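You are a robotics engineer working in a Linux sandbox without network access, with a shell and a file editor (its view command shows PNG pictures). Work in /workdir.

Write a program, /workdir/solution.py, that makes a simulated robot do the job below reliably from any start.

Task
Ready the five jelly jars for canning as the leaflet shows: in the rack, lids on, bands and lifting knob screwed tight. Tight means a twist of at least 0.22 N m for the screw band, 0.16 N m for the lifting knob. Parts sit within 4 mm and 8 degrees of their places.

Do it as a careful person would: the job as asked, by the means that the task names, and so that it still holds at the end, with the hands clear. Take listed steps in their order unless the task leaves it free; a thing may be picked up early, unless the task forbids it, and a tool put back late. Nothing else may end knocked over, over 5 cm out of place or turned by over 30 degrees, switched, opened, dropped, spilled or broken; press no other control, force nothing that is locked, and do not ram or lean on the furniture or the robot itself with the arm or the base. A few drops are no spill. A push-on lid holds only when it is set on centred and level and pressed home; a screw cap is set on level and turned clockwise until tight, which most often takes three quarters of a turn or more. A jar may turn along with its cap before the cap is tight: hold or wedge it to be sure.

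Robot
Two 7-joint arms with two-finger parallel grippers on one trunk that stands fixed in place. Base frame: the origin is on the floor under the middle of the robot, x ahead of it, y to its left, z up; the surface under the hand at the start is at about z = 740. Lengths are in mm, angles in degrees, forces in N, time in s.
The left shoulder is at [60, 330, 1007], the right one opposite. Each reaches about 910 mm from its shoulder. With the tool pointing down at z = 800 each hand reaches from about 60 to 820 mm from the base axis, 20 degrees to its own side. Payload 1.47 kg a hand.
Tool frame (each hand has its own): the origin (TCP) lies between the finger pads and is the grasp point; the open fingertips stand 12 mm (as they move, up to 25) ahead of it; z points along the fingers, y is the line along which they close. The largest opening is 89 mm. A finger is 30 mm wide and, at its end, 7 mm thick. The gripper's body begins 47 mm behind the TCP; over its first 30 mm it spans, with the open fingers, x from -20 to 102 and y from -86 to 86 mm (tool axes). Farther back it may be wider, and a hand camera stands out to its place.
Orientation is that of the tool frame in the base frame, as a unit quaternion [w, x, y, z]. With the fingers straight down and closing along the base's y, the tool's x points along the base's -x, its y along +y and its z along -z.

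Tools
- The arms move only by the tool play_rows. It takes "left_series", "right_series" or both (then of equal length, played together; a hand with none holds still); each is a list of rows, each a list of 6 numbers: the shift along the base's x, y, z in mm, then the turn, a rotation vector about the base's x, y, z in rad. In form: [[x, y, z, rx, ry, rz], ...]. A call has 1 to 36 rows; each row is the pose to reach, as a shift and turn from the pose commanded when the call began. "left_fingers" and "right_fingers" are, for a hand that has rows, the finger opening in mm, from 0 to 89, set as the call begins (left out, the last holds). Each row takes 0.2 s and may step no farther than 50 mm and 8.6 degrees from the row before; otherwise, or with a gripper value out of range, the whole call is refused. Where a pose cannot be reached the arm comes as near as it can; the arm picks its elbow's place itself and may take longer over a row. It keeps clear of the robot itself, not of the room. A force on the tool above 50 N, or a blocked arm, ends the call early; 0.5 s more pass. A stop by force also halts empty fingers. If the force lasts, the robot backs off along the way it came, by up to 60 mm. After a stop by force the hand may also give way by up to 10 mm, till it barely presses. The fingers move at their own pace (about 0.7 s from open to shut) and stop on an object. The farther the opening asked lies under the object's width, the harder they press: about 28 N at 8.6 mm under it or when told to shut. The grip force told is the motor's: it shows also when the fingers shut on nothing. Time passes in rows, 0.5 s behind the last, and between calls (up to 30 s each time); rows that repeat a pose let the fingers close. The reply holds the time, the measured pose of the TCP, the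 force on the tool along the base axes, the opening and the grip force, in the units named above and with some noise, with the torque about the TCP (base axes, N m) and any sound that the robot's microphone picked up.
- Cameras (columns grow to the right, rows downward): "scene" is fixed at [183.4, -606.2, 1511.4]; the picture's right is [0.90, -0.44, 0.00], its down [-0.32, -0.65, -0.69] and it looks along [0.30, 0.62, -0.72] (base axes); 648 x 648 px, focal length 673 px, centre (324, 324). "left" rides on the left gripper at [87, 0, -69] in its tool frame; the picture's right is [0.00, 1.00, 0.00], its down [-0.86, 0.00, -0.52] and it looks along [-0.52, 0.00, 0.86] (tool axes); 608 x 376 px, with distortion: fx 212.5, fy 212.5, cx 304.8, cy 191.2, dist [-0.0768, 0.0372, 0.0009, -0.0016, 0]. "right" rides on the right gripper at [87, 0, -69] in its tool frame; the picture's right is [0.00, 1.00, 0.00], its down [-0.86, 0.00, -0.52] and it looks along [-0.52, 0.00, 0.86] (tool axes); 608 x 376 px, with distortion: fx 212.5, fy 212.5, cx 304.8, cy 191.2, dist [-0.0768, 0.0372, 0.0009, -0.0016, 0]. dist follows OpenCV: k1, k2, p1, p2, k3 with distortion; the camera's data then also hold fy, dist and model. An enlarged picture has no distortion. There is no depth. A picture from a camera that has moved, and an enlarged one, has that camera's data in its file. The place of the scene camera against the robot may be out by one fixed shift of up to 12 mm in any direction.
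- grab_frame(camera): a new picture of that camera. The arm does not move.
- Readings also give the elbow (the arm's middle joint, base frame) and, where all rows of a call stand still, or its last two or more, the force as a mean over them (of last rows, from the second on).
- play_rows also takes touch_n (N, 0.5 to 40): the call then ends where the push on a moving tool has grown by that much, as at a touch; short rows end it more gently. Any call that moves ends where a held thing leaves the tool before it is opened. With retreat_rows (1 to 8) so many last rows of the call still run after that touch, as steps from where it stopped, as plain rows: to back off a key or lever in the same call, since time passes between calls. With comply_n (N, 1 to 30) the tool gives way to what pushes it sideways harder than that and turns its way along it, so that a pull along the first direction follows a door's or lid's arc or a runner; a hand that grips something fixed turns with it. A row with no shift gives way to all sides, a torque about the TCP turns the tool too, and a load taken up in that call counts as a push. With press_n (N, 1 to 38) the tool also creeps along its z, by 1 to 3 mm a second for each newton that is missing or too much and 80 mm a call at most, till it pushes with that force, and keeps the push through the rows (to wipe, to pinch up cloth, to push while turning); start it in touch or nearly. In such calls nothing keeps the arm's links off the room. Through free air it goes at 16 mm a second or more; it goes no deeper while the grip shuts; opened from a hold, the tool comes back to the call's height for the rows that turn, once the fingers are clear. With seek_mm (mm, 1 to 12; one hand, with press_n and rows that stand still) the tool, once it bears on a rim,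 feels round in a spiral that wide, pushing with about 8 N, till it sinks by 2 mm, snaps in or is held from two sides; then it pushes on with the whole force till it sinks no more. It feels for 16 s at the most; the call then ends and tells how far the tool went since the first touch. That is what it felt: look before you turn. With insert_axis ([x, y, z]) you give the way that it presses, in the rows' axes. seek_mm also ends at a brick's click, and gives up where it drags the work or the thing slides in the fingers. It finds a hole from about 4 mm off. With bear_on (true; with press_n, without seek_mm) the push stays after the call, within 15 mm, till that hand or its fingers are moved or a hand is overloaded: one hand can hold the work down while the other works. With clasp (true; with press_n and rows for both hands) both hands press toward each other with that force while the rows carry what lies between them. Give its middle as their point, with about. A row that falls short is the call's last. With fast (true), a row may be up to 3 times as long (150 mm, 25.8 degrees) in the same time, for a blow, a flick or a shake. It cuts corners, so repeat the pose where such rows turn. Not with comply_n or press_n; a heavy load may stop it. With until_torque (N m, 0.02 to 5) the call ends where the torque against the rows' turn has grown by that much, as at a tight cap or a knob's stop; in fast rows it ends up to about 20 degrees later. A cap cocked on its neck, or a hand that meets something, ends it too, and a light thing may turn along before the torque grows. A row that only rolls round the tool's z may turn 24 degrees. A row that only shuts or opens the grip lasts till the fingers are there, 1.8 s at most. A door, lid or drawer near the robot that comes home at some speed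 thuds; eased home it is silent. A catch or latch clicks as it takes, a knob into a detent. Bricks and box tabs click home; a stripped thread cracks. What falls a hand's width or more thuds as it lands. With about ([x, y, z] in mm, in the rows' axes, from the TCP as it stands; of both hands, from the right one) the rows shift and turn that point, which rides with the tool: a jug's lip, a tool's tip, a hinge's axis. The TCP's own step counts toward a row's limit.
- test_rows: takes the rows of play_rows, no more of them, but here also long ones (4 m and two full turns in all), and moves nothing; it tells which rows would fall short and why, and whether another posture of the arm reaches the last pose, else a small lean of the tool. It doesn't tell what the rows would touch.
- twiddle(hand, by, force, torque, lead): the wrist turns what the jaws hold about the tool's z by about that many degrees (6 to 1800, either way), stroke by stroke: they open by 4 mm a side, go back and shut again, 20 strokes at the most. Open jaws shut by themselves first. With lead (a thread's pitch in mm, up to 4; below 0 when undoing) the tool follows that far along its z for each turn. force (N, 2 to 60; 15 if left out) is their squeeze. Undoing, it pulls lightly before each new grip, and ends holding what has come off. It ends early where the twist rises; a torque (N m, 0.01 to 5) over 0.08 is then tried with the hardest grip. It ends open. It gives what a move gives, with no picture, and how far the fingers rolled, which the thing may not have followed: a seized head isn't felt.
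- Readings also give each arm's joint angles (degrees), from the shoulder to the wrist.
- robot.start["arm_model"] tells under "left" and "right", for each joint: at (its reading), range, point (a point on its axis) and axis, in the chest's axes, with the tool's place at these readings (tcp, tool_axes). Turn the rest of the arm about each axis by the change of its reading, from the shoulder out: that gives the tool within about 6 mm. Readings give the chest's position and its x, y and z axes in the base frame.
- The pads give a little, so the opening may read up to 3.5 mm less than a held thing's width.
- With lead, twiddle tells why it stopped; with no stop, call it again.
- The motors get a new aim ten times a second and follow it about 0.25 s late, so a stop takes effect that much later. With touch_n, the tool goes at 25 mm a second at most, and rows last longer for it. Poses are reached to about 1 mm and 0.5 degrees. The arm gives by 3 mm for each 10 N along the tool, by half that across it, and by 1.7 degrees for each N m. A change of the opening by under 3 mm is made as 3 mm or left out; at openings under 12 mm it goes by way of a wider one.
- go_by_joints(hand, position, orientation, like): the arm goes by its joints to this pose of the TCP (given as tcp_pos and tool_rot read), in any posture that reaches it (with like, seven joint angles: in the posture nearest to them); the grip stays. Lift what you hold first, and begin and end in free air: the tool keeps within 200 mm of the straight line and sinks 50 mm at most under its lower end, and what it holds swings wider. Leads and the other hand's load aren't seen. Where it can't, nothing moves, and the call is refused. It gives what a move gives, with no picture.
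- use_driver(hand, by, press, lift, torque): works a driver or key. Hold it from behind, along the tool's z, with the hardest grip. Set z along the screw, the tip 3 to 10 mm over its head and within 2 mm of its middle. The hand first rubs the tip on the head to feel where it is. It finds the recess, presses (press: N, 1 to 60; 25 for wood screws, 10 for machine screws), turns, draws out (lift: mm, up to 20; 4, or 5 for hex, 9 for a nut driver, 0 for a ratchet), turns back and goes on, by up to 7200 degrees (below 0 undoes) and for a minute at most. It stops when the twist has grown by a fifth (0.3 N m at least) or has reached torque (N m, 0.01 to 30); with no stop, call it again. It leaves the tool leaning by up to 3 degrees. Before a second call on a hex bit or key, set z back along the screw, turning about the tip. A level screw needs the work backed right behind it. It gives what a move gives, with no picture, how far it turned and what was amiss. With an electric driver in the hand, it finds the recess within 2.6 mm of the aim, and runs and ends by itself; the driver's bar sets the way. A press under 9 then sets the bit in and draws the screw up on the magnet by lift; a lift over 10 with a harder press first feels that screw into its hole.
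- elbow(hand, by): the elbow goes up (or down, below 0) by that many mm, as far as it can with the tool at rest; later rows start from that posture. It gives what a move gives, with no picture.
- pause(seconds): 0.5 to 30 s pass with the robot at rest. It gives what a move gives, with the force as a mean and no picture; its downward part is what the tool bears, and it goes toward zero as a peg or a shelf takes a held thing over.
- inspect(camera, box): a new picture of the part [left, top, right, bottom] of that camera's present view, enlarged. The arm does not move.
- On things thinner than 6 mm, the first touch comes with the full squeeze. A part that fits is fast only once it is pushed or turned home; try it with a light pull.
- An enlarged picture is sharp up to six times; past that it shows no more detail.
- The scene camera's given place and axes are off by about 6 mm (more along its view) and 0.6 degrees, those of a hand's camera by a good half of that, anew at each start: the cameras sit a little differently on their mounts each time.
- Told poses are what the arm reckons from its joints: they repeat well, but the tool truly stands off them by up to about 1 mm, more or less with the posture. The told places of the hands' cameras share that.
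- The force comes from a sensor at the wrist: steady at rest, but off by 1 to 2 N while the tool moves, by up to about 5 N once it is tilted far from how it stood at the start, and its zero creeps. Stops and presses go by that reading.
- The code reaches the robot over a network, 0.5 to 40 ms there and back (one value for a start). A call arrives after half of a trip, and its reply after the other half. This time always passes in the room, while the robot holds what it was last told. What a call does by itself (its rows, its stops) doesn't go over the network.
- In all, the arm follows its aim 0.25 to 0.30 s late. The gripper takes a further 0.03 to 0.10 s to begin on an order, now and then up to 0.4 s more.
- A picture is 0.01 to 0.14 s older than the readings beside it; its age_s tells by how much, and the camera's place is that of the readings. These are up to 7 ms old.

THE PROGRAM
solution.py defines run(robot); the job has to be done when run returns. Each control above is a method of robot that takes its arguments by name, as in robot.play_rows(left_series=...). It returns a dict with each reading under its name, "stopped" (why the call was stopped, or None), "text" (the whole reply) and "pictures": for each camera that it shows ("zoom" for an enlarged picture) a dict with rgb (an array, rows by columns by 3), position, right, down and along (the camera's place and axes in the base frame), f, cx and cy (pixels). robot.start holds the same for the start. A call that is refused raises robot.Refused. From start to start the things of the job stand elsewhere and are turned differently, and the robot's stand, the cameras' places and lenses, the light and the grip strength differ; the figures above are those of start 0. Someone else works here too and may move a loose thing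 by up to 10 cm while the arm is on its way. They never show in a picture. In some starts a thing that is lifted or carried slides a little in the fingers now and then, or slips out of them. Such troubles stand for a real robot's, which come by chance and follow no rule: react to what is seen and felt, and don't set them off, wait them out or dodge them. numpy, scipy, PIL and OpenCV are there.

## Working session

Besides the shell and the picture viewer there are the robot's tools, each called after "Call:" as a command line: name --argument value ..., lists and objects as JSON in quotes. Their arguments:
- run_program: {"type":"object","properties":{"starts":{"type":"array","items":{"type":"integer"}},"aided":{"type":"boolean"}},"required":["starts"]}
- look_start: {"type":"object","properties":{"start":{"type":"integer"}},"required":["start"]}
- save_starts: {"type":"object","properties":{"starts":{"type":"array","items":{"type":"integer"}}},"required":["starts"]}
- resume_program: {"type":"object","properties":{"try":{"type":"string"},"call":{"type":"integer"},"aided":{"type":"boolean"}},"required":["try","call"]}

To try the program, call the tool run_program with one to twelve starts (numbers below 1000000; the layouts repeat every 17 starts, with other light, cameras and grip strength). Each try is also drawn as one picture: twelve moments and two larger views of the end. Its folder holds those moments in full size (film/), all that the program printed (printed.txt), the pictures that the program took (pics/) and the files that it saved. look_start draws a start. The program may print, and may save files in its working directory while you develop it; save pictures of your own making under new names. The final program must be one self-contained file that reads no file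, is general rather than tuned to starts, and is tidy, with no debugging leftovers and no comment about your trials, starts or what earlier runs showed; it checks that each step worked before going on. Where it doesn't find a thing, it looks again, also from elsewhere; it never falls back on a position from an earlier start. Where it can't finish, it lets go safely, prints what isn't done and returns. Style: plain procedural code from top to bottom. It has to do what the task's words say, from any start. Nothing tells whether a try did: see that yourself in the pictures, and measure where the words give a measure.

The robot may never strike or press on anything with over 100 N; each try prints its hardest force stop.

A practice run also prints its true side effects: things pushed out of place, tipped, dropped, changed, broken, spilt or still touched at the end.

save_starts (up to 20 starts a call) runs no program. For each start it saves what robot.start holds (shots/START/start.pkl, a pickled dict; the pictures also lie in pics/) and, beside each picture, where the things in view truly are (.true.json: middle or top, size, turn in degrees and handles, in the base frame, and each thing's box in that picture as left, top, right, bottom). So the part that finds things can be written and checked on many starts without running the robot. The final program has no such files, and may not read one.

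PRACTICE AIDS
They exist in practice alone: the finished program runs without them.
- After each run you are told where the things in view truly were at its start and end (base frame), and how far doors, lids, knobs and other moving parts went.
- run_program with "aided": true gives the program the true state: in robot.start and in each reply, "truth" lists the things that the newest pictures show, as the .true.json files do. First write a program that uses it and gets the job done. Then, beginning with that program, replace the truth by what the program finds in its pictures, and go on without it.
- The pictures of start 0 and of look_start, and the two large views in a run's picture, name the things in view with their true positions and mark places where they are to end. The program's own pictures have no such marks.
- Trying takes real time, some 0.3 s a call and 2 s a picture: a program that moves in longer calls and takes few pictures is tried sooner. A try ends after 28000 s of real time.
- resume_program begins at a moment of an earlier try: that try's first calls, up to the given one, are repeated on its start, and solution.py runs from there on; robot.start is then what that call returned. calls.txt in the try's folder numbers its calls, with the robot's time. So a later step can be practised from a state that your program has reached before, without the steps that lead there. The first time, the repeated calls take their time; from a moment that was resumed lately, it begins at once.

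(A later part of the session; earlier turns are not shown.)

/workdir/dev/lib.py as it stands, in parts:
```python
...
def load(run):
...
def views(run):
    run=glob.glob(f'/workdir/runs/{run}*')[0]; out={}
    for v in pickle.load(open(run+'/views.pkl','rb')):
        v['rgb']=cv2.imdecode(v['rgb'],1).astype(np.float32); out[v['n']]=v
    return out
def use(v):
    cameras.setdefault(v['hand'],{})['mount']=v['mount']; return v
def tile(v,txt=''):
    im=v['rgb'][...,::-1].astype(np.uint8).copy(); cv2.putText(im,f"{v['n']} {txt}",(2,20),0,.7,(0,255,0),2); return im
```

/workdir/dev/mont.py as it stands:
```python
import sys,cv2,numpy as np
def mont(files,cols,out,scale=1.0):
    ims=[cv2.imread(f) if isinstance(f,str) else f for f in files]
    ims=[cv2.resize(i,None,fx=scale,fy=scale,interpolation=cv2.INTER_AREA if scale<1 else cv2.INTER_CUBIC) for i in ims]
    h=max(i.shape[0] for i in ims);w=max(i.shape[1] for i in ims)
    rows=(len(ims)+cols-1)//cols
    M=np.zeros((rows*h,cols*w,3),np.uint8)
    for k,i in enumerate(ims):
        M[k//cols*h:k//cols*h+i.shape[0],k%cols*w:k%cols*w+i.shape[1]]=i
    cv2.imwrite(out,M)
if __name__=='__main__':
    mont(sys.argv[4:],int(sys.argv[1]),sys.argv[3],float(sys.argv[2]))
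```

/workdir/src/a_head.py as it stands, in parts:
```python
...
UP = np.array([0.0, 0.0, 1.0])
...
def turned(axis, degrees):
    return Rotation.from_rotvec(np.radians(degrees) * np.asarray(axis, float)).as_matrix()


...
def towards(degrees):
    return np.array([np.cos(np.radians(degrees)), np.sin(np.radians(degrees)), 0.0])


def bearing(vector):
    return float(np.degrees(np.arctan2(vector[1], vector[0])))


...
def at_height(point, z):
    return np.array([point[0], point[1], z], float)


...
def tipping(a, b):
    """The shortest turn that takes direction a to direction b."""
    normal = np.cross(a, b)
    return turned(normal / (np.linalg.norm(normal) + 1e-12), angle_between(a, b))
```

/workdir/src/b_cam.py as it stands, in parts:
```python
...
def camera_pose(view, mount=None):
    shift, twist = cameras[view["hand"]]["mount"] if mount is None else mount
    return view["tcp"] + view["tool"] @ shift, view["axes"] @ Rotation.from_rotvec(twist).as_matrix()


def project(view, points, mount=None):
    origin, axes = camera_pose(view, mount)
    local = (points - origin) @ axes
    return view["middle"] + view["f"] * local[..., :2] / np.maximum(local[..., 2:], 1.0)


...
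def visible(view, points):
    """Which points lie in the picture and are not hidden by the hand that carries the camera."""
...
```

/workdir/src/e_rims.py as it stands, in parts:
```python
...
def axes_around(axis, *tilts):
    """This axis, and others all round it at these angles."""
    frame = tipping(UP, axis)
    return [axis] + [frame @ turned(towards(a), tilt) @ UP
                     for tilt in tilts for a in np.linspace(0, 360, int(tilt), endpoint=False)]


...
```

```bash
cd /workdir; ls dev; cat dev/mk.sh dev/z_dev.py dev/lib.py dev/show.py dev/x_knobviews.py dev/t_meas.py
```

```text
ba.py
base.py
collect1.py
kin.py
lib.py
mk.sh
mont.py
show.py
t_col.py
t_hold.py
t_jelly.py
t_knobtiles.py
t_leaf.py
t_meas.py
t_plan.py
t_rack.py
t_radii.py
t_rims.py
t_spot.py
t_tiles.py
t_x.py
vis0.py
x_knobviews.py
z_dev.py
#!/bin/sh
cd /workdir; cat src/*.py dev/z_dev.py "$@" > solution.py && python -m py_compile solution.py


# ================= development logging
import pickle, time, traceback
np.set_printoptions(precision=1, suppress=True, linewidth=200)
VIEWS = []
def say(*a): print(f"[{now.get('clock', 0):.0f}|{NCALL[0]}]", *a)
NCALL = [0]
def _wrap(name, before=None, after=None):
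    inner = globals()[name]
    def outer(*a, **k):
        if before: before(*a, **k)
        r = inner(*a, **k)
        if after: after(r, *a, **k)
        return r
    globals()[name] = outer
def _truth(kind, top):
    ts = [t for t in now.get('truth', []) if t['name'].endswith(kind)]
    return min(ts, key=lambda t: np.linalg.norm(np.array(t['centre']) - top)) if ts else None
def _call(r, control, **k):
    NCALL[0] += 1
    odd = [l for l in r['text'].split('\n') if any(w in l for w in ('out of reach', 'sound', 'heard', 'left the', 'slip'))]
    if odd or (r['stopped'] and 'touch_n' not in k and 'until_torque' not in k): say('  !!', r['stopped'], ' | '.join(odd)[:260])
def _look(v, robot, hand, point=None, half=0):
    VIEWS.append({**v, 'rgb': cv2.imencode('.jpg', v['rgb'].astype(np.uint8), [1, 97])[1], 'n': NCALL[0], 'P': point, 'mount': cameras[hand]['mount'], 'truth': now.get('truth'), 'held': dict(held)})
SH = [0]
def _trace(r, *a): SH[0] = r[2]
def _measure(r, kind, view, top, axes, within, rises=(0,)):
    s = f"   {kind} {view['hand'][0]} q{SH[0]:.2f} "
    if r is None: say(s + f"NOT FOUND near {top}"); return
    t = _truth(kind, r[0]); s += f"{r[0]} d{r[0]-top} tilt {angle_between(r[1], UP):.1f}"
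    if t: s += f" err {r[0] - r[1] * SIZE[kind][1] / 2 - t['centre']} t{t['tilt']}"
    say(s)
def _rack(r, robot, hand):
    t = _truth('rack', rack_point(0))
    say('   rack', hand[0], None if r is None else len(r[1][1]), world['rack'], (world['rack'][:2] - t['centre'][:2], t['yaw']) if t else '')
def _feel(r, robot, hand, goal, **k): say('   feel', r, pose(hand)[0] - goal, now[hand + '_ft_force'])
_wrap('call', after=_call); _wrap('look', after=_look); _wrap('trace_rims', after=_trace); _wrap('measure', after=_measure)
_wrap('sight_rack', after=_rack); _wrap('feel', after=_feel)
_wrap('fit_mount', after=lambda r, s: say('mount', r[0][0], np.degrees(r[0][1]), r[1], round(r[2], 2)))
_wrap('take_stock', after=lambda r, kind, *a: say('stock', kind, [p['top'][:2].astype(int).tolist() for p in loose if p['kind'] == kind]))
_wrap('spot_leaflet', after=lambda r, v: say('leaflet', r[1][::10].astype(int)))
_wrap('pick', before=lambda robot, hand, part, lean: say('pick', part['kind'], hand, lean), after=lambda r, robot, hand, *a: say('   gap', now[hand + '_finger_gap'], np.array(now[hand + '_joint angles']).astype(int)))
_wrap('put', before=lambda robot, hand, cup, lean: say('put', cup))
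_wrap('see_held', before=lambda robot, hand: held.update(was=(held['top'], held['axis'])), after=lambda r, robot, hand: say('   held moved', held['top'] - held['was'][0], round(angle_between(held['axis'], held['was'][1]), 1)))
def snapshot(): return pickle.dumps((cameras, world, loose, stands, filled))
def restore(blob):
    c, w, l, s, f = pickle.loads(blob); cameras.update(c); world.update(w); loose[:] = l; stands[:] = s; filled[:] = f
def _snap(tag):
    open(f'state_{tag}_{NCALL[0]}.pkl', 'wb').write(snapshot()); say('== state', tag)
_wrap('take_in_scene', after=lambda r, robot: _snap('scene')); _wrap('fill', after=lambda r, robot, kind: _snap(kind))
_run = run
def run(robot):
    try: (globals().get('dev_run') or _run)(robot)
    except Exception: traceback.print_exc(); print(traceback.format_exc())
    finally: pickle.dump(VIEWS, open('views.pkl', 'wb')); print('\n' * 3 + ' ' * 2400); say('END', filled)
import glob,pickle,sys,os,time
sys.path.insert(0,'/workdir/dev')
from mont import mont
for _f in sorted(glob.glob('/workdir/src/[a-x]_*.py')): exec(compile(open(_f).read(),_f,'exec'))
NOM=np.array([[0,1,0],[-.856,0,-.5169],[-.5169,0,.856]]).T
def load(run):
    L,T=pickle.load(open(run+'/log.pkl','rb'))
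    for h in SIDE: cameras[h]={'mount':(np.array([87,0,-69.]),np.zeros(3))}
    V=[]
    for l in L:
        c=l['cam']; A=np.stack([c['right'],c['down'],c['along']],1)
        V.append(dict(hand=l['hand'],rgb=c['rgb'].astype(np.float32),axes=A,tool=A@NOM.T,tcp=l['p'],f=c['f'],middle=np.array([c['cx'],c['cy']]),gap=89,tag=l['tag'],truth=l['truth'],P=l['P']))
    if os.path.exists(run+'/mount.pkl') and not os.environ.get('RAW'):
        for h,m in pickle.load(open(run+'/mount.pkl','rb')).items(): cameras[h]['mount']=m
    return V,T
RUNS=sorted(glob.glob('/workdir/runs/02[23]_start*'))
def views(run):
    run=glob.glob(f'/workdir/runs/{run}*')[0]; out={}
    for v in pickle.load(open(run+'/views.pkl','rb')):
        v['rgb']=cv2.imdecode(v['rgb'],1).astype(np.float32); out[v['n']]=v
    return out
def use(v):
    cameras.setdefault(v['hand'],{})['mount']=v['mount']; return v
def tile(v,txt=''):
    im=v['rgb'][...,::-1].astype(np.uint8).copy(); cv2.putText(im,f"{v['n']} {txt}",(2,20),0,.7,(0,255,0),2); return im
from lib import *
V=views(sys.argv[1]); mont([tile(V[int(n)]) for n in sys.argv[2:]],3,'/workdir/tmp/m.png',.7)
def dev_run(robot):
    now.update(robot.start); note_cameras(robot.start)
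    take_in_scene(robot)
    k = [p for p in loose if p['kind'] == 'knob'][0]; h = 'left'; take_turn(robot, h)
    for turn, lean, slant in ((0, 20, 20), (0, 0, 35), (-100, 0, 35), (100, 0, 35)):
        travel(robot, h, *viewpoint(h, k['top'], attitude(outward(h, k['top']) + turn, lean), 125, slant)); look(robot, h, k['top'], 50); VIEWS[-1]['tag'] = 'knob'
    for kind in LAYERS: fill(robot, kind)
    for hand in SIDE: park(robot, hand)
from lib import *
import lib
np.set_printoptions(precision=1,suppress=True,linewidth=200)
SH=[]; _t=lib.trace_rims
def tr(*a): r=_t(*a); SH.append(r[0]); return r
lib.trace_rims=tr
cases=[]; rng=np.random.default_rng(0)
for run in sys.argv[2:]:
    for n,v in views(run).items():
        if v['P'] is None or not v['truth'] or v['P'][2]<750: continue
        c=[(np.linalg.norm(np.array(t['centre'])+[0,0,SIZE[k][1]/2]-v['P']),k,t) for t in v['truth'] for k in [t['name'].split()[-1]] if k in sys.argv[1]]
        if not c: continue
        d,k,t=min(c,key=lambda x:x[0])
        if d>14: continue
        rack=[x for x in v['truth'] if 'rack' in x['name']]
        inhand=v['held'].get('kind')==k and apart(v['P'],v['tcp'])<20 and abs(v['P'][2]-v['tcp'][2])<30
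        inrack=not inhand and rack and apart(rack[0]['centre'],t['centre'])<85
        if inrack and k=='jar' and any('lid' in x['name'] and apart(x['centre'],t['centre'])<10 for x in v['truth']): continue
        if inrack and k=='lid' and t['centre'][2]>824: continue
        cases.append((k,'hand' if inhand else 'level' if inrack and v['held'] else 'rack' if inrack else 'loose',run[-2:],n,v,t))
res={}
for k,mode,run,n,v,t in cases:
    use(v); SH.clear(); t0=time.time(); g=np.array(t['centre'])+[0,0,SIZE[k][1]/2]
    if mode=='level' or (k=='lid' and mode=='loose' and os.environ.get('LEV')): g[2]=766 if k=='lid' else g[2]; r=lib.measure(k,v,g+np.r_[rng.uniform(-3,3,2),0],8)
    elif mode=='rack': r=lib.measure(k,v,g+np.r_[rng.uniform(-3,3,2),0],8,axes_around(UP,7),(-3,0,3))
    else: r=lib.measure(k,v,g+rng.uniform(-4,4,3),15,axes_around(UP,7,13),(-4,0,4))
    e=None if r is None else np.r_[r[0]-r[1]*SIZE[k][1]/2-t['centre'],angle_between(r[1],UP)-t['tilt']]
    res.setdefault((k,mode),[]).append((max(SH),e,run,n,time.time()-t0))
for key,R in sorted(res.items()):
    E=np.array([r[1] for r in R if r[1] is not None]); print(key,len(R),'q min/med',round(min(r[0] for r in R),2),round(np.median([r[0] for r in R]),2),'mean',E.mean(0),'sd',E.std(0),'t',round(np.mean([r[4] for r in R]),2))
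    for q,e,run,n,_ in R:
        if e is None or np.abs(e[:3]).max()>2.2 or abs(e[3])>3: print('     ',run,n,round(q,2),e)
```

```bash
cd /workdir/dev; cat > t_kv.py <<'E'
from lib import *
T=[]
for r in ('024_start4','024_start7','024_start8'):
    for n,v in views(r).items():
        if v.get('tag')=='knob': T.append(tile(v,r[-1])); print(r,n,v['rgb'].shape,v['f'],v['P'],v['tcp'])
mont(T,4,'/workdir/tmp/m.png',.7)
E
python t_kv.py; ls ../runs/024_start7; head -c 3000 ../runs/024_start7/printed.txt
```

```text
024_start4 47 (378, 608, 3) 718.6 [374. 456. 767.] [321.2 438.5 865.1]
024_start4 49 (378, 608, 3) 790.2 [374. 456. 767.] [407.5 472.4 865. ]
024_start4 51 (378, 608, 3) 790.2 [374. 456. 767.] [384.3 421.6 864.9]
024_start4 54 (378, 608, 3) 790.5 [374. 456. 767.] [352.4 485.3 865.2]
024_start7 47 (378, 608, 3) 682.8 [626. 470. 767.] [568.  458.9 864.5]
024_start7 49 (378, 608, 3) 743.0 [626. 470. 767.] [653.3 479.8 865.1]
024_start7 51 (378, 608, 3) 743.0 [626. 470. 767.] [631.  441.4 864.2]
024_start7 54 (378, 608, 3) 747.3 [626. 470. 767.] [611.1 495.5 865.3]
024_start8 47 (378, 608, 3) 686.6 [486. 412. 767.] [429.3 402.8 864.8]
024_start8 49 (378, 608, 3) 751.8 [486. 412. 767.] [516.7 420.  864.8]
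024_start8 51 (378, 608, 3) 756.2 [486. 412. 767.] [488.6 380.5 866.1]
024_start8 54 (378, 608, 3) 747.3 [486. 412. 767.] [472.6 440.5 864.2]
calls.txt
film
film.png
pics
printed.txt
solution.py
state_scene_43.pkl
views.pkl
[16|20] leaflet [5000  973  943  937  931  925  919  913  913  913 1063 1063]
[24|23]    rack l 66 [699.2  44.5 746.   -2.8] (array([ 3.2, -2.5]), -93.0)
[27|25]    rack l 67 [699.9  49.  746.   -2.8] (array([3.9, 2. ]), -93.0)
[30|27]    rack l 78 [696.1  51.2 746.   -2.8] (array([0.1, 4.2]), -93.0)
[34|29]    rack l 67 [692.5  48.4 746.   -2.8] (array([-3.5,  1.4]), -93.0)
[36|31]    rack l 66 [692.4  44.2 746.   -2.8] (array([-3.6, -2.8]), -93.0)
[36|31] mount [ 87.1   3.1 -67.2] [-0.1 -0.1 -0. ] [695.7  46.9 746.4  -2.8] 0.17
[45|35]    rack r 67 [692.1  39.7 746.   -2.6] (array([-3.9, -7.3]), -93.0)
[48|37]    rack r 69 [699.4  40.5 746.   -2.6] (array([ 3.4, -6.5]), -93.0)
[51|39]    rack r 84 [702.4  48.7 746.   -2.7] (array([6.4, 1.7]), -93.0)
[54|41]    rack r 72 [697.1  54.  746.   -2.7] (array([1.1, 7. ]), -93.0)
[57|43]    rack r 65 [689.7  52.3 746.   -2.6] (array([-6.3,  5.3]), -93.0)
[57|43] mount [ 85.5  -1.6 -72.9] [-0.4 -0.3 -0.1] [695.7  47.4 746.4  -2.6] 0.22
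[57|43] stock jar [[678, 246], [694, 318], [780, 260], [534, 130], [702, 408]]
[57|43] stock lid [[702, -232], [790, -236], [698, -320], [792, -146], [704, -144]]
[57|43] stock band [[616, 336], [628, -118], [578, -328], [614, -230], [802, 444]]
[57|43] stock knob [[626, 470]]
[57|43] == state scene
[87|56]    jar l q1.00 [693.4 318.3 819.2] d[-0.6  0.3 10.2] tilt 0.1 err [0.4 0.3 0.2] t0
[87|56] pick jar left 0
[89|58]    jar l q1.00 [693.3 318.3 819.2] d[-0.1  0.   0. ] tilt 0.1 err [0.4 0.3 0.2] t0
[93|60]    feel False [ 0.3 -0.1 -0.7] [0.3, -0.2, 0.3]
[95|62]    gap 54.8 [ 0 40  1 83 -1 57 45]
[95|62] put 2
[99|64]    rack l 73 [695.8  47.  746.   -2.8] (array([-0.2, -0. ]), -93.0)
[101|66]    jar l q0.99 [639.4  92.6 857.4] d[ 0.2 -0.  -0.2] tilt 0.2 err [ 0.4 -0.6  0.4] t0
[101|66]    held moved [ 0.2 -0.   0.2] 0.2
[106|69]    feel True [0.4 0.3 5.3] [0.1, 0.0, -1.1]
[110|73]    jar l q0.98 [639.3  92.8 818.4] d[0.4 0.  0.4] tilt 0.0 err [ 0.3 -0.3  0.4] t0
[112|75]    jar l q0.99 [677.9 244.2 819.1] d[-0.1 -1.8 10.1] tilt 0.1 err [-0.1  0.2  0.1] t0
[112|75] pick jar left 0
[114|77]    jar l q0.99 [677.8 244.4 819.1] d[-0.1  0.2  0.1] tilt 0.1 err [-0.2  0.4  0.1] t0
[118|79]    feel False [0.1 0.1 0.4] [0.0, 0.1, 0.5]
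[121|81]    gap 54.0 [ 0 38 11 86 -8 56  4]
[121|81] put 3
[125|83]    rack l 65 [695.5  46.9 746.   -2.8] (array([-0.5, -0.1]), -93.0)
[127|85]    jar l q0.95 NOT FOUND near [635.1   7.7 858.2]
[127|85]    held moved [0. 0. 0.] 0.0
[133|88]    feel True [0.4 0.3 5. ] [0.3, -0.1, -1.4]
[137|92]    jar l q0.94 [634.9   6.7 817.9] d[ 0.4 -0.2 -0.1] tilt 0.1 err [-0.1 -0.2 -0.1] t0
[141|94]    jar l q0.72 [777.1 259.9 809.9] d[-2.9 -0.1  0.9] tilt 6.8 err [ 3.3 -0.6 -8.9] t0
[141|94] pick jar left 8
[143|96]    jar l q0.63 [776.9 259.8 810.1] d[-0.2 -0.   0.2] tilt 6.5 err [ 2.9 -0.5 -8.7] t0
[147|98]    feel False [ 0.1 -0.4  0.1] [0.1, 0.0, 0.6]
[149|100]    gap 54.4 [ 0 48  7 74 -8 42  4]
[149|100] put 1
[152|102]    rack l 62 [695.8  47.2 746.   -
```

View /workdir/tmp/m.png

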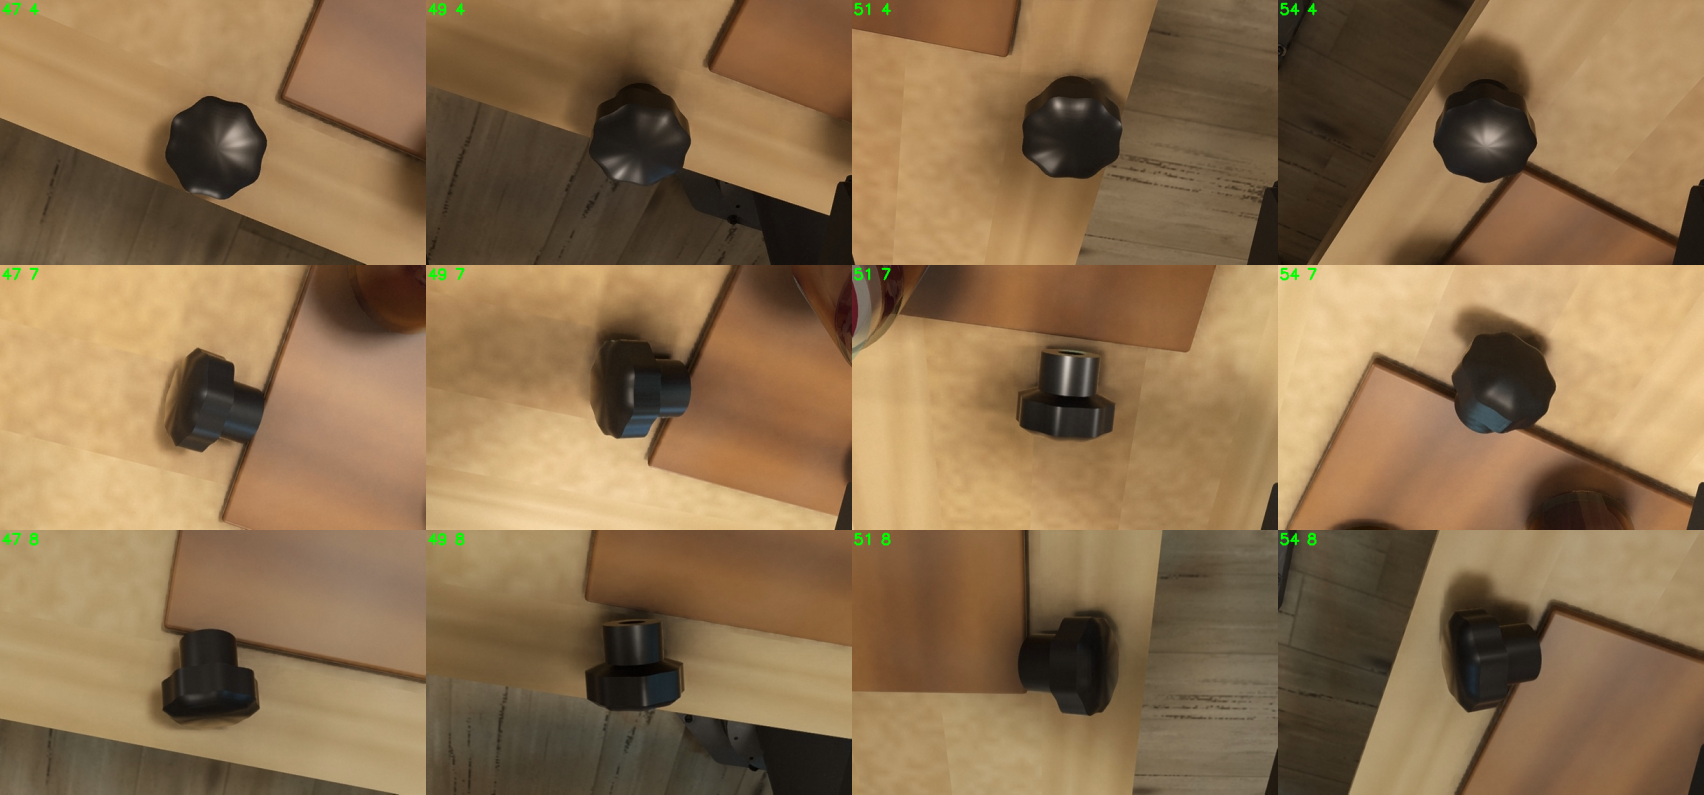

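```bash
cd /workdir; cat > src/f_knob.py <<'E'


# ---------------------------------------------------------------- measuring the knob

def ring(radius, depth, angles):
    return np.array([radius * towards(angle) - depth * UP for angle in angles])


LOBES = [45 * lobe + side for lobe in range(8) for side in (-4, 4)]
KNOB_PIECES = (np.concatenate([ring(0, 0, [0]), ring(17, 1.5, LOBES), ring(20, 4, LOBES), ring(20, 15, LOBES)]),
               np.concatenate([ring(11.5, depth, range(0, 360, 15)) for depth in (15, 32)]))
COMPASS = np.array([towards(angle)[:2] for angle in range(0, 360, 5)])


def dark_edges(view, middle):
    """Edge pixels near this point, their directions from dark to bright, and the pixels per mm there."""
    origin, axes = camera_pose(view)
    distance = (middle - origin) @ axes[:, 2]
    scale = view["f"] / distance
    logs = cv2.GaussianBlur(np.log(view["rgb"][..., 0] + 25), (0, 0), 0.3 * scale)
    down, right = (np.clip(1000 * scale * slope, -3e4, 3e4).astype(np.int16) for slope in np.gradient(logs))
    rows, columns = (index[::3] for index in np.nonzero(cv2.Canny(right, down, 60, 120, L2gradient=True)))
    pixels = np.stack([columns, rows], 1).astype(float)
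    points = origin + distance * np.c_[(pixels - view["middle"]) / view["f"], np.ones(len(rows))] @ axes.T
    keep = (np.linalg.norm(points - middle, axis=1) < 42) & visible(view, points[:, None])[:, 0]
    slopes = np.stack([right[rows, columns], down[rows, columns]], 1).astype(float)[keep]
    return pixels[keep], slopes / np.linalg.norm(slopes, axis=1, keepdims=True), scale


def outside_knob(view, top, frame, pixels):
    """How far these pixels lie outside the knob's outline, and the outward direction there."""
    beyond = np.array([pixels @ COMPASS.T - (project(view, top + piece @ frame.T) @ COMPASS.T).max(0)
                       for piece in KNOB_PIECES])
    nearer = beyond[beyond.max(2).argmin(0), np.arange(len(pixels))]
    return nearer.max(1), COMPASS[nearer.argmax(1)]


def trace_knob(views, edges, middle, frame, widths):
    """Refines the knob's pose on the edges. First gives the length of outline found per view."""
    q = first = np.r_[middle, 0.0, 0.0, 0.0]

    def place(q):
        spun = frame @ Rotation.from_rotvec(q[3:] / 20).as_matrix()
        return q[:3] + 13 * spun[:, 2], spun

    def near_outline(q, limit):
        for view, (pixels, slopes, scale) in zip(views, edges):
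            distances, directions = outside_knob(view, *place(q), pixels)
            yield view, pixels[(np.abs(distances) < limit * scale) & ((directions * slopes).sum(1) > 0.85)], scale

    def misses(q):
        rows = [outside_knob(view, *place(q), pixels)[0] / scale for view, pixels, scale in matched]
        return np.r_[np.concatenate(rows), 0.05 * (q - first)]

    for width in widths:
        matched = list(near_outline(q, width))
        q = least_squares(misses, q, loss="cauchy", f_scale=width / 4, max_nfev=6, diff_step=1e-5).x
    found = sum(3 * len(pixels) / scale for _, pixels, scale in near_outline(q, 0.7)) / len(views)
    return found, *place(q)


def measure_knob(views, middle, frames):
    """The knob's top and axes, from views of it and frames to try; None if they show no knob there."""
    edges = [dark_edges(view, middle) for view in views]
    rough = sorted((trace_knob(views, edges, middle, frame, (9, 4)) for frame in frames), key=lambda fit: -fit[0])
    found, top, frame = max((trace_knob(views, edges, top - 13 * frame[:, 2], frame @ turned(UP, spin), (3, 1.5, 1))
                             for _, top, frame in rough[:3] for spin in (0, 15, 30)), key=lambda fit: fit[0])
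    return (top, frame) if found > 60 else None
E
cd dev; cat > t_kv.py <<'E'
from lib import *
import lib
np.set_printoptions(precision=1,suppress=True,linewidth=200)
SH=[]; _t=lib.trace_knob
def tr(*a): r=_t(*a); SH.append(r[0]); return r
lib.trace_knob=tr
def draw(v,top,frame):
    im=tile(v); 
    px,_,_=dark_edges(v,top-13*frame[:,2])
    for p in px.astype(int): im[p[1],p[0]]=(0,255,255)
    for piece in lib.KNOB_PIECES:
        h=cv2.convexHull((project(v,top+piece@frame.T)*16).astype(np.int32)); cv2.polylines(im,[h],True,(0,255,0),1,cv2.LINE_AA,4)
    c=project(v,top-13*frame[:,2]).astype(int); im=np.pad(im,((150,150),(150,150),(0,0)))
    return cv2.resize(im[c[1]+30:c[1]+270,c[0]+30:c[0]+270],None,fx=1.7,fy=1.7)
FR=[tipping(UP,a) for a in axes_around(UP)]+[turned(towards(a),t) for t,s in ((25,60),(90,30)) for a in range(0,360,s)]
if __name__=='__main__':
    T=[];D=[]
    for r in ('024_start4','024_start7','024_start8'):
        V=[use(v) for n,v in views(r).items() if v.get('tag')=='knob']
        for sub in (V,V[:1],V[1:2],V[:2],V[2:],[V[0],V[2],V[3]]):
            SH.clear(); t0=time.time(); R=lib.measure_knob(sub,at_height(V[0]['P'],759),FR)
            print(r,len(sub),round(max(SH)),R and (R[0],R[1][:,2]*100,round(bearing(R[1][:,0])%45)),round(time.time()-t0,1))
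            if sub is V: T+=[draw(v,*R) for v in V]; D.append((V,R))
    mont(T,4,'/workdir/tmp/m.png',1); pickle.dump(D,open('/workdir/tmp/knob.pkl','wb'))
E
python t_kv.py
```

```text
024_start4 4 129 (array([372.3, 454. , 772.1]), array([ 1. , -5. , 99.9]), 31) 1.7
024_start4 1 165 (array([372. , 454.6, 769.7]), array([-5.6,  5.6, 99.7]), 30) 0.4
024_start4 1 135 (array([370.9, 454.2, 771.9]), array([-7.2, -1.4, 99.7]), 34) 0.5
024_start4 2 137 (array([371.8, 454.1, 772.6]), array([-5. , -3. , 99.8]), 30) 0.8
024_start4 2 125 (array([371.5, 456.2, 772.1]), array([-2.9,  8.7, 99.6]), 30) 0.9
024_start4 3 130 (array([372.5, 454. , 772.1]), array([ 2.3, -5. , 99.9]), 29) 1.3
024_start7 4 107 (array([627.5, 486. , 763.1]), array([ 4.4, 93.4, 35.4]), 2) 1.7
024_start7 1 111 (array([627.2, 484. , 750.4]), array([  3.9,  98.1, -18.8]), 42) 0.4
024_start7 1 126 (array([630.6, 486.6, 766.8]), array([ 6.3, 93.2, 35.7]), 1) 0.5
024_start7 2 115 (array([627.3, 486.1, 763.3]), array([ 2.5, 94.3, 33.3]), 4) 0.9
024_start7 2 104 (array([628.1, 485.6, 762.4]), array([ 7.2, 93.1, 35.7]), 1) 0.8
024_start7 3 101 (array([627.7, 486. , 762.4]), array([ 5. , 94. , 33.8]), 2) 1.2
024_start8 4 109 (array([470.6, 409.9, 765. ]), array([-88.5, -24. ,  39.9]), 27) 1.7
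024_start8 1 112 (array([470.4, 410.8, 760.8]), array([-93.4, -22.1,  28.2]), 9) 0.4
024_start8 1 92 (array([487.5, 418.8, 786.6]), array([-92.5,  -3.5,  37.8]), 3) 0.5
024_start8 2 106 (array([470.4, 409.8, 763.8]), array([-89.8, -24.3,  36.6]), 26) 0.9
024_start8 2 113 (array([470.6, 409.4, 764.6]), array([-88.7, -25.2,  38.7]), 31) 1.0
024_start8 3 110 (array([470.3, 409.6, 764.6]), array([-89.1, -24.5,  38.3]), 28) 1.4
```

View /workdir/tmp/m.png

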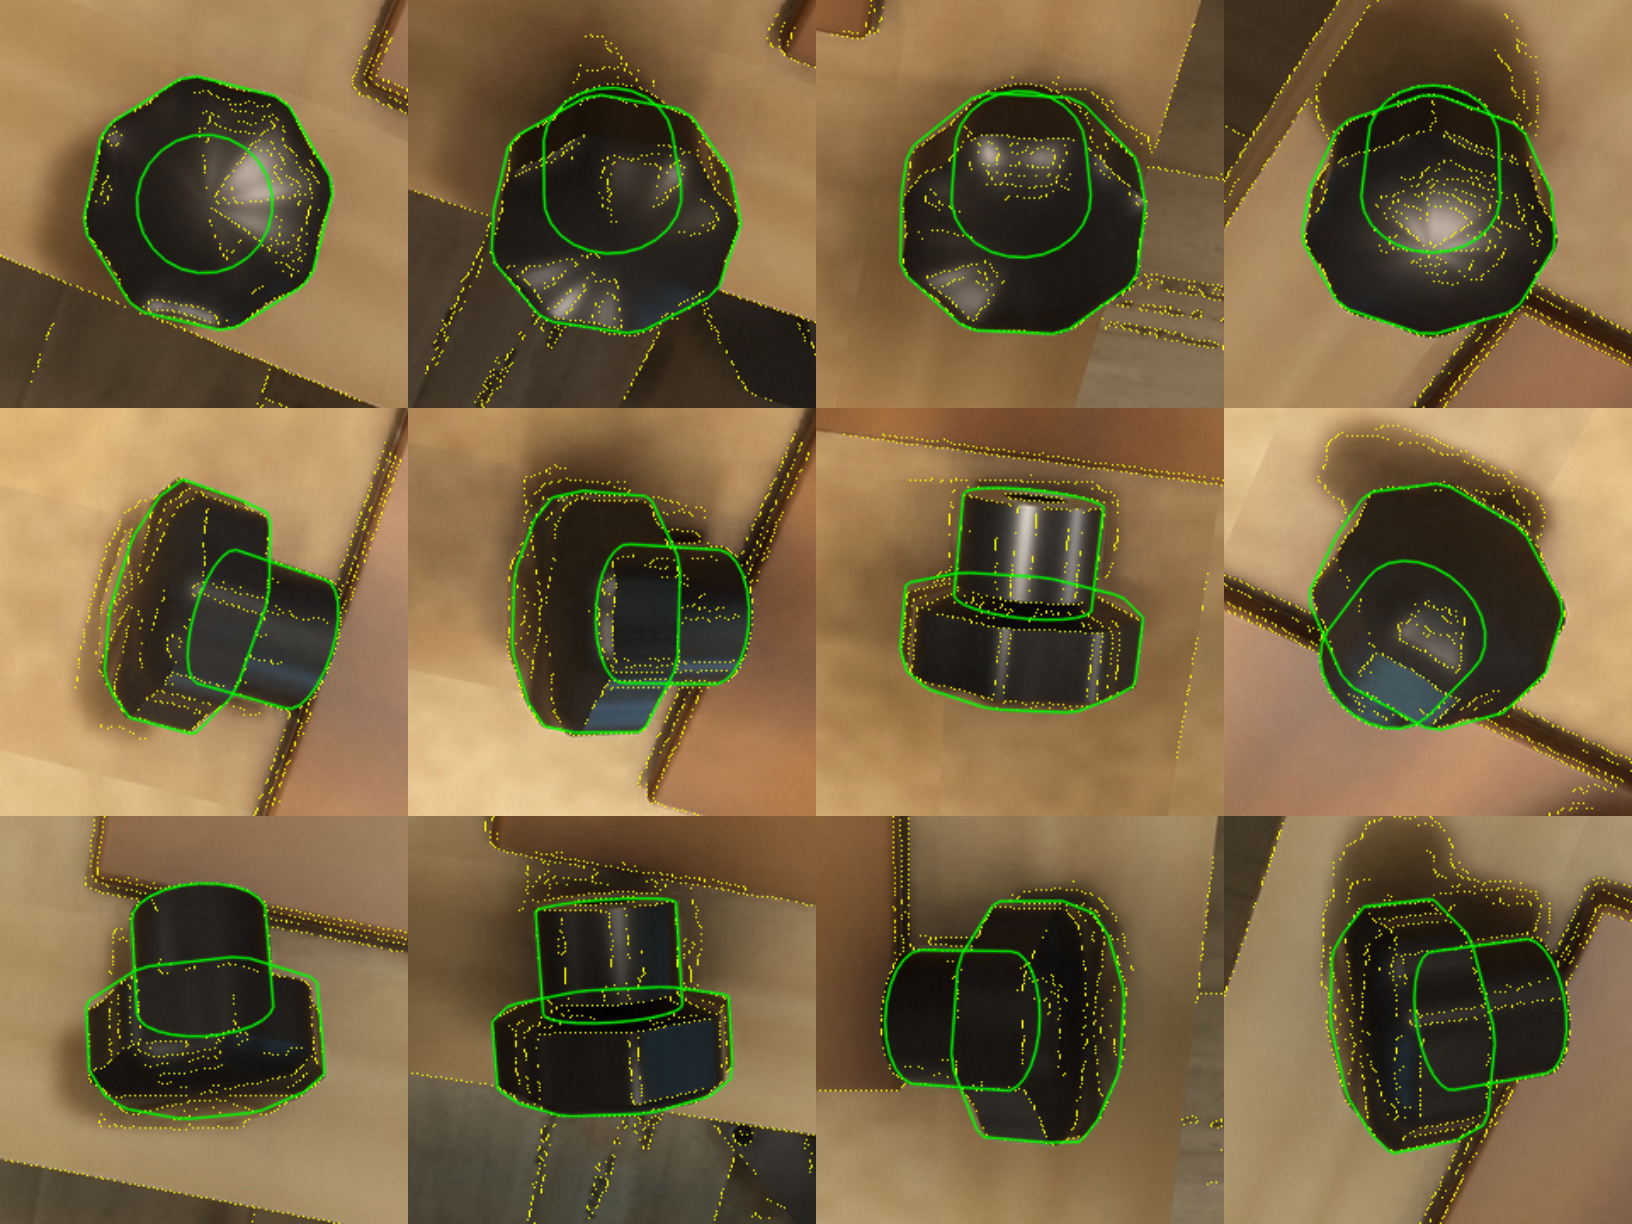

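```bash
cd /workdir/dev; cat > t_kshape.py <<'E'
from t_kv import *
D=pickle.load(open('/workdir/tmp/knob.pkl','rb'))
def setshape(s):
    L=[45*l+d for l in range(8) for d in (-s[7],s[7])]
    lib.KNOB_PIECES=(np.concatenate([ring(0,0,[0]),ring(s[0],s[1],L),ring(s[2],s[3],L),ring(s[2],s[4],L)]),np.concatenate([ring(s[5],d,range(0,360,15)) for d in (s[4],s[6])]))
s0=np.array([17,1.5,20,4,15,11.5,32,4.]); q=np.r_[s0,np.zeros(18)]
E=[[dark_edges(use(v),R[0]-13*R[1][:,2]) for v in V] for V,R in D]
def P(q,i): R=D[i][1]; return R[0]+q[8+6*i:11+6*i], R[1]@Rotation.from_rotvec(q[11+6*i:14+6*i]/20).as_matrix()
for w in (2,1.5,1,1):
    setshape(q[:8]); M=[]
    for i,(V,R) in enumerate(D):
        for v,(px,sl,sc) in zip(V,E[i]):
            d,n=outside_knob(use(v),*P(q,i),px); M.append((i,v,px[(np.abs(d)<w*sc)&((n*sl).sum(1)>.85)],sc))
    def f(q):
        setshape(q[:8]); return np.r_[np.concatenate([outside_knob(use(v),*P(q,i),px)[0]/sc for i,v,px,sc in M]),.3*(q[:8]-s0),3*(P(q,0)[0][2]-772),30*P(q,0)[1][:2,2]]
    r=least_squares(f,q,loss='cauchy',f_scale=w/4,diff_step=None); q=r.x; print(np.round(q[:8],2),np.median(np.abs(r.fun)).round(3),len(r.fun))
T=[]
for i,(V,R) in enumerate(D): print(P(q,i)[0],P(q,i)[1][:,2]*100); T+=[draw(use(v),*P(q,i)) for v in V]
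mont(T,4,'/workdir/tmp/m.png',1)
E
python t_kshape.py
```

```text
[17.8  5.  19.7  6.2 17.4 11.6 35.6  1.8] 0.278 2304
[17.8  5.  19.7  6.5 17.6 11.6 35.9  1.9] 0.235 2136
[17.2  4.7 19.7  6.6 17.7 11.6 36.   2.2] 0.203 1958
[17.1  4.7 19.7  6.7 17.7 11.6 36.   2.2] 0.199 1936
[372.2 454.2 775.4] [  0.1  -1.8 100. ]
[627.6 488.9 765.4] [ 4.2 91.6 39.8]
[467.6 409.2 766.1] [-88.5 -23.5  40.2]
```

View /workdir/tmp/m.png

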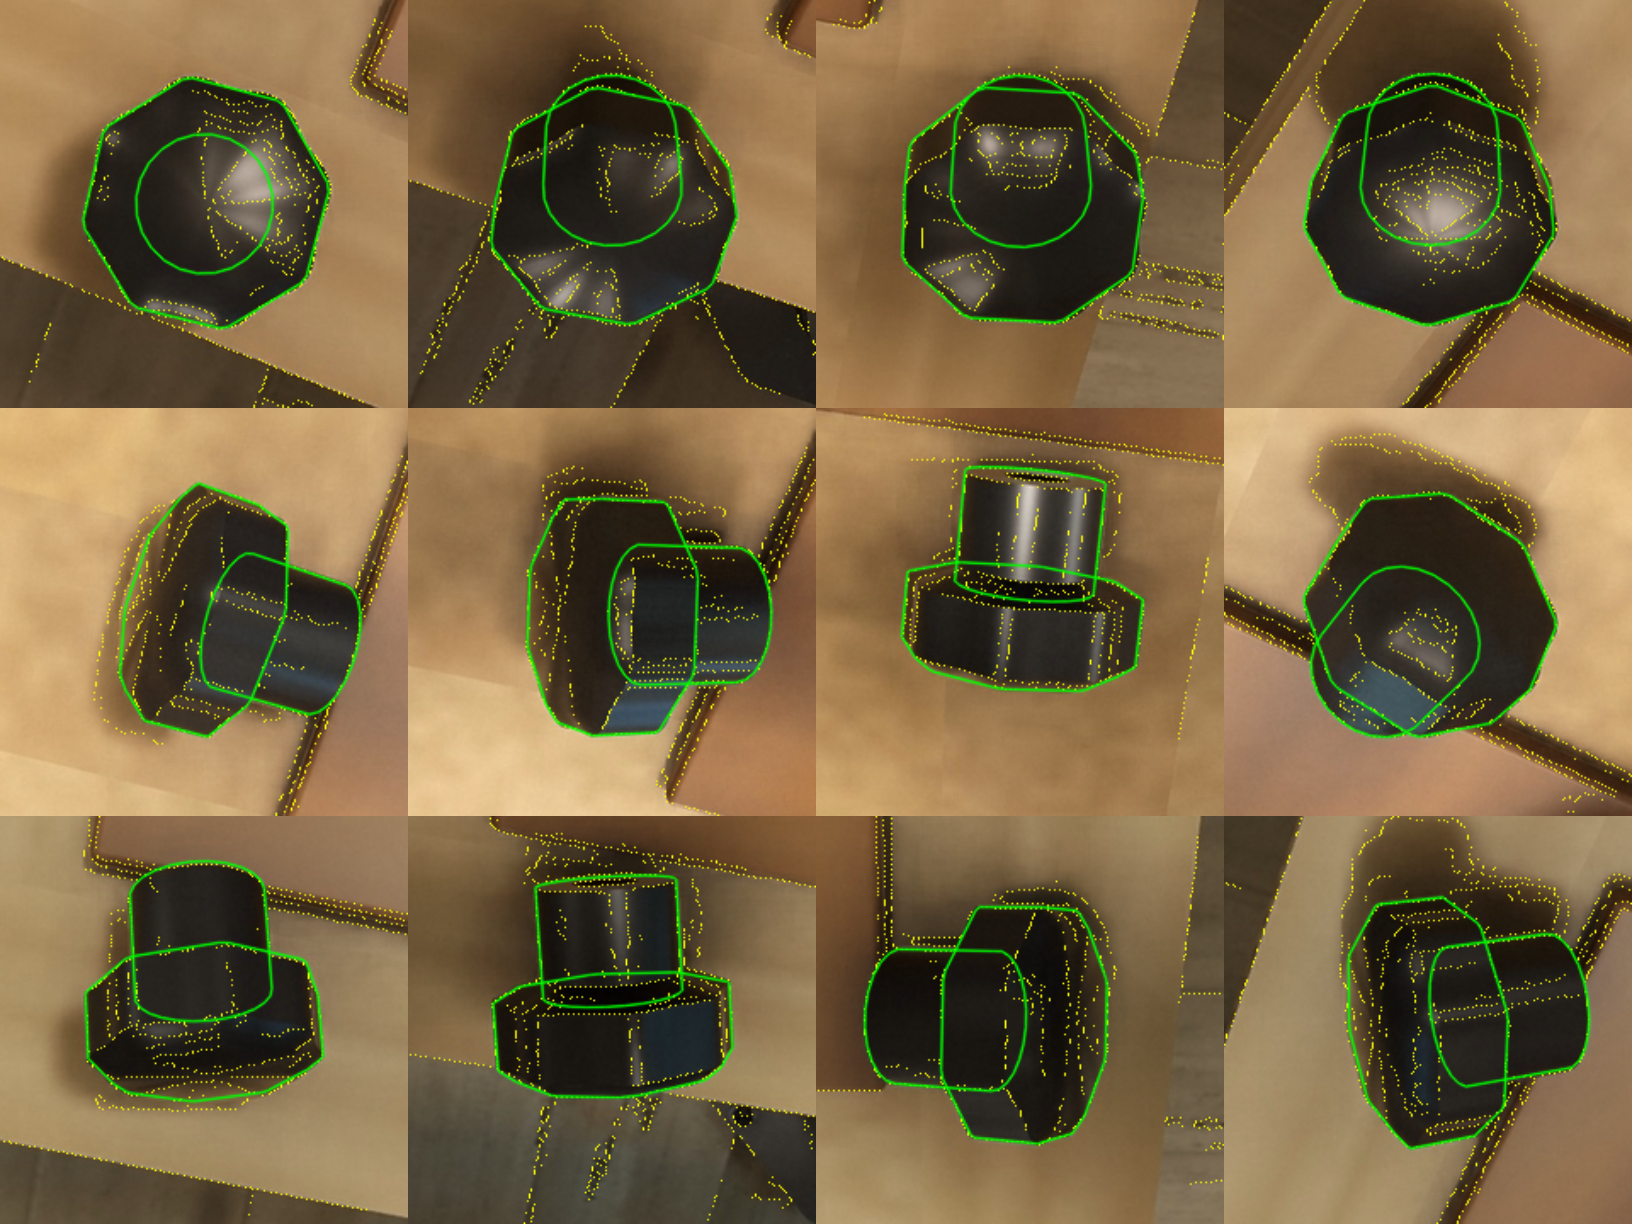

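```bash
cd /workdir/runs; ls; for r in 015* 017* 018*; do echo "=== $r"; awk '/^def run/,0' $r/solution.py | cut -c1-220 | head -48; done
```

```text
002_start1
003_start4
004_start4
005_start4
006_start4
007_start4
008_start4
009_start4
010_start4
011_start4
012_start4
013_start4
014_start4
015_start4
016_start4
017_start4
018_start4
019_start4
020_start4
021_start4
022_start18
022_start24
022_start25
023_start17
023_start19
023_start20
023_start22
023_start23
023_start26
023_start27
023_start29
023_start30
023_start33
024_start4
024_start7
024_start8
=== 015_start4
def run(robot):
    note(robot.start)
    cup=np.array([503.5,82.]); g='right'; h='left'
    grip(robot,g,75); rel(robot,g,[0,0,120]); rel(robot,g,[-80,-150,0])
    az=178; e=13
    R=ori(az,-(90-e)); J=np.r_[cup,787]; d=-R[:,2]
    r=note(robot.go_by_joints(hand=g,position=list(J+d*90+[0,0,120]),orientation=quat(R),like=[20,52,45,120,-130,93,145])); extra(r)
    print(S['right_joint angles'],S['right_elbow'],pose(g)[0])
    extra(move(robot,g,J+d*90,R,fingers=70,step=25)); print(S['right_joint angles'],S['right_elbow'],pose(g)[0],S['right_ft_force'],S['right_torque'])
    go(robot,h,[*cup,950],186,fingers=68); extra(move(robot,h,[*cup,831],ori(186),step=20)); print(S['left_joint angles'],pose(h)[0])
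    extra(move(robot,g,J+d*15,R,step=5,touch_n=6)); print(S['right_joint angles'],S['right_elbow'],pose(g)[0],J+d*15,S['stopped'],short(robot,h,cup))
    extra(grip(robot,g,40)); print(S['right_finger_gap'],S['right_ft_force'],S['right_torque'],short(robot,h,cup))
    grip(robot,h,0,6); brief('grip',h,short(robot,h,cup))
    zoom(robot,'scene',[240,170,440,370]); robot.grab_frame(camera='right')
    for k in range(10):
        rows=[[0,0,0,0,0,-np.radians(1.0)*(j+1)] for j in range(2)]
        r=note(robot.play_rows(left_series=rows+[rows[-1]]*3)); extra(r)
        brief('t',h,str(S['right_torque'])+short(robot,h,cup))
        if S['left_torque'][2]>.5: break
=== 017_start4
def run(robot):
    note(robot.start); h='left'; O=[]
    K=np.array([361.5,453.5,760])
    for yaw,lean,z in ((180,0,800),(90,0,800),(0,0,800),(270,0,800)):
        R=ori(yaw,lean)
        go(robot,h,[*K[:2],860],yaw,fingers=85); move(robot,h,[*K[:2],z],R,hold=3)
        O.append(aim(robot,h,K,60))
    go(robot,h,[*K[:2],860],180)
    R=ori(180,-35); move(robot,h,K+[-40,0,110],R); move(robot,h,K+[-40,0,50],R,hold=3); O.append(aim(robot,h,K,60))
    move(robot,h,K+[-40,0,110],R); move(robot,h,[*K[:2],830],ori(180),fingers=0,hold=4)
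    touch(robot,h,[0,0,-45],f=3,step=1.5); brief('top',h)
    rel(robot,h,[0,0,30]); rel(robot,h,[0,70,0]); touch(robot,h,[0,0,-50],f=3,step=1.5); touch(robot,h,[0,0,-30],f=3,step=1.5); brief('table',h)
    move(robot,h,[*K[:2]+[0,70],860]); move(robot,h,[*K[:2],860])
    pickle.dump(O,open('knob.pkl','wb'))
=== 018_start4
def run(robot):
    note(robot.start); h='left'; g='right'; O=[]
    K=np.array([369.4,455.4,760])
    move(robot,h,[*K[:2],830],ori(180),fingers=62); move(robot,h,[*K[:2],777],step=15,hold=2); grip(robot,h,0); brief('grip',h)
    rel(robot,h,[0,0,100]); O.append(aim(robot,h,pose(h)[0]+[0,0,-10],50))
    go(robot,h,[480,100,960],240)
    R=ori(180,-77)
    r=note(robot.go_by_joints(hand=g,position=[380,40,920],orientation=quat(R),like=[20,52,45,120,-130,93,145])); extra(r)
    move(robot,h,[561,39,930],ori(240),hold=3); move(robot,g,[440,39,830],R,fingers=85,hold=3)
    O.append(aim(robot,g,[561,39,890],70))
    move(robot,h,[561,39,905],ori(240),hold=3)
    touch(robot,h,[0,0,-30],f=3,step=1); brief('touch',h); O.append(aim(robot,g,[561,39,865],50))
    pickle.dump(O,open('knob2.pkl','wb'))
    for k in range(4):
        extra(note(robot.play_rows(left_series=[[0,0,0,0,0,-np.radians(10*j)] for j in (1,2,3,3,3)],press_n=6))); brief('t',h)
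    O.append(aim(robot,g,[561,39,865],50))
    pickle.dump(O,open('knob2.pkl','wb'))
```

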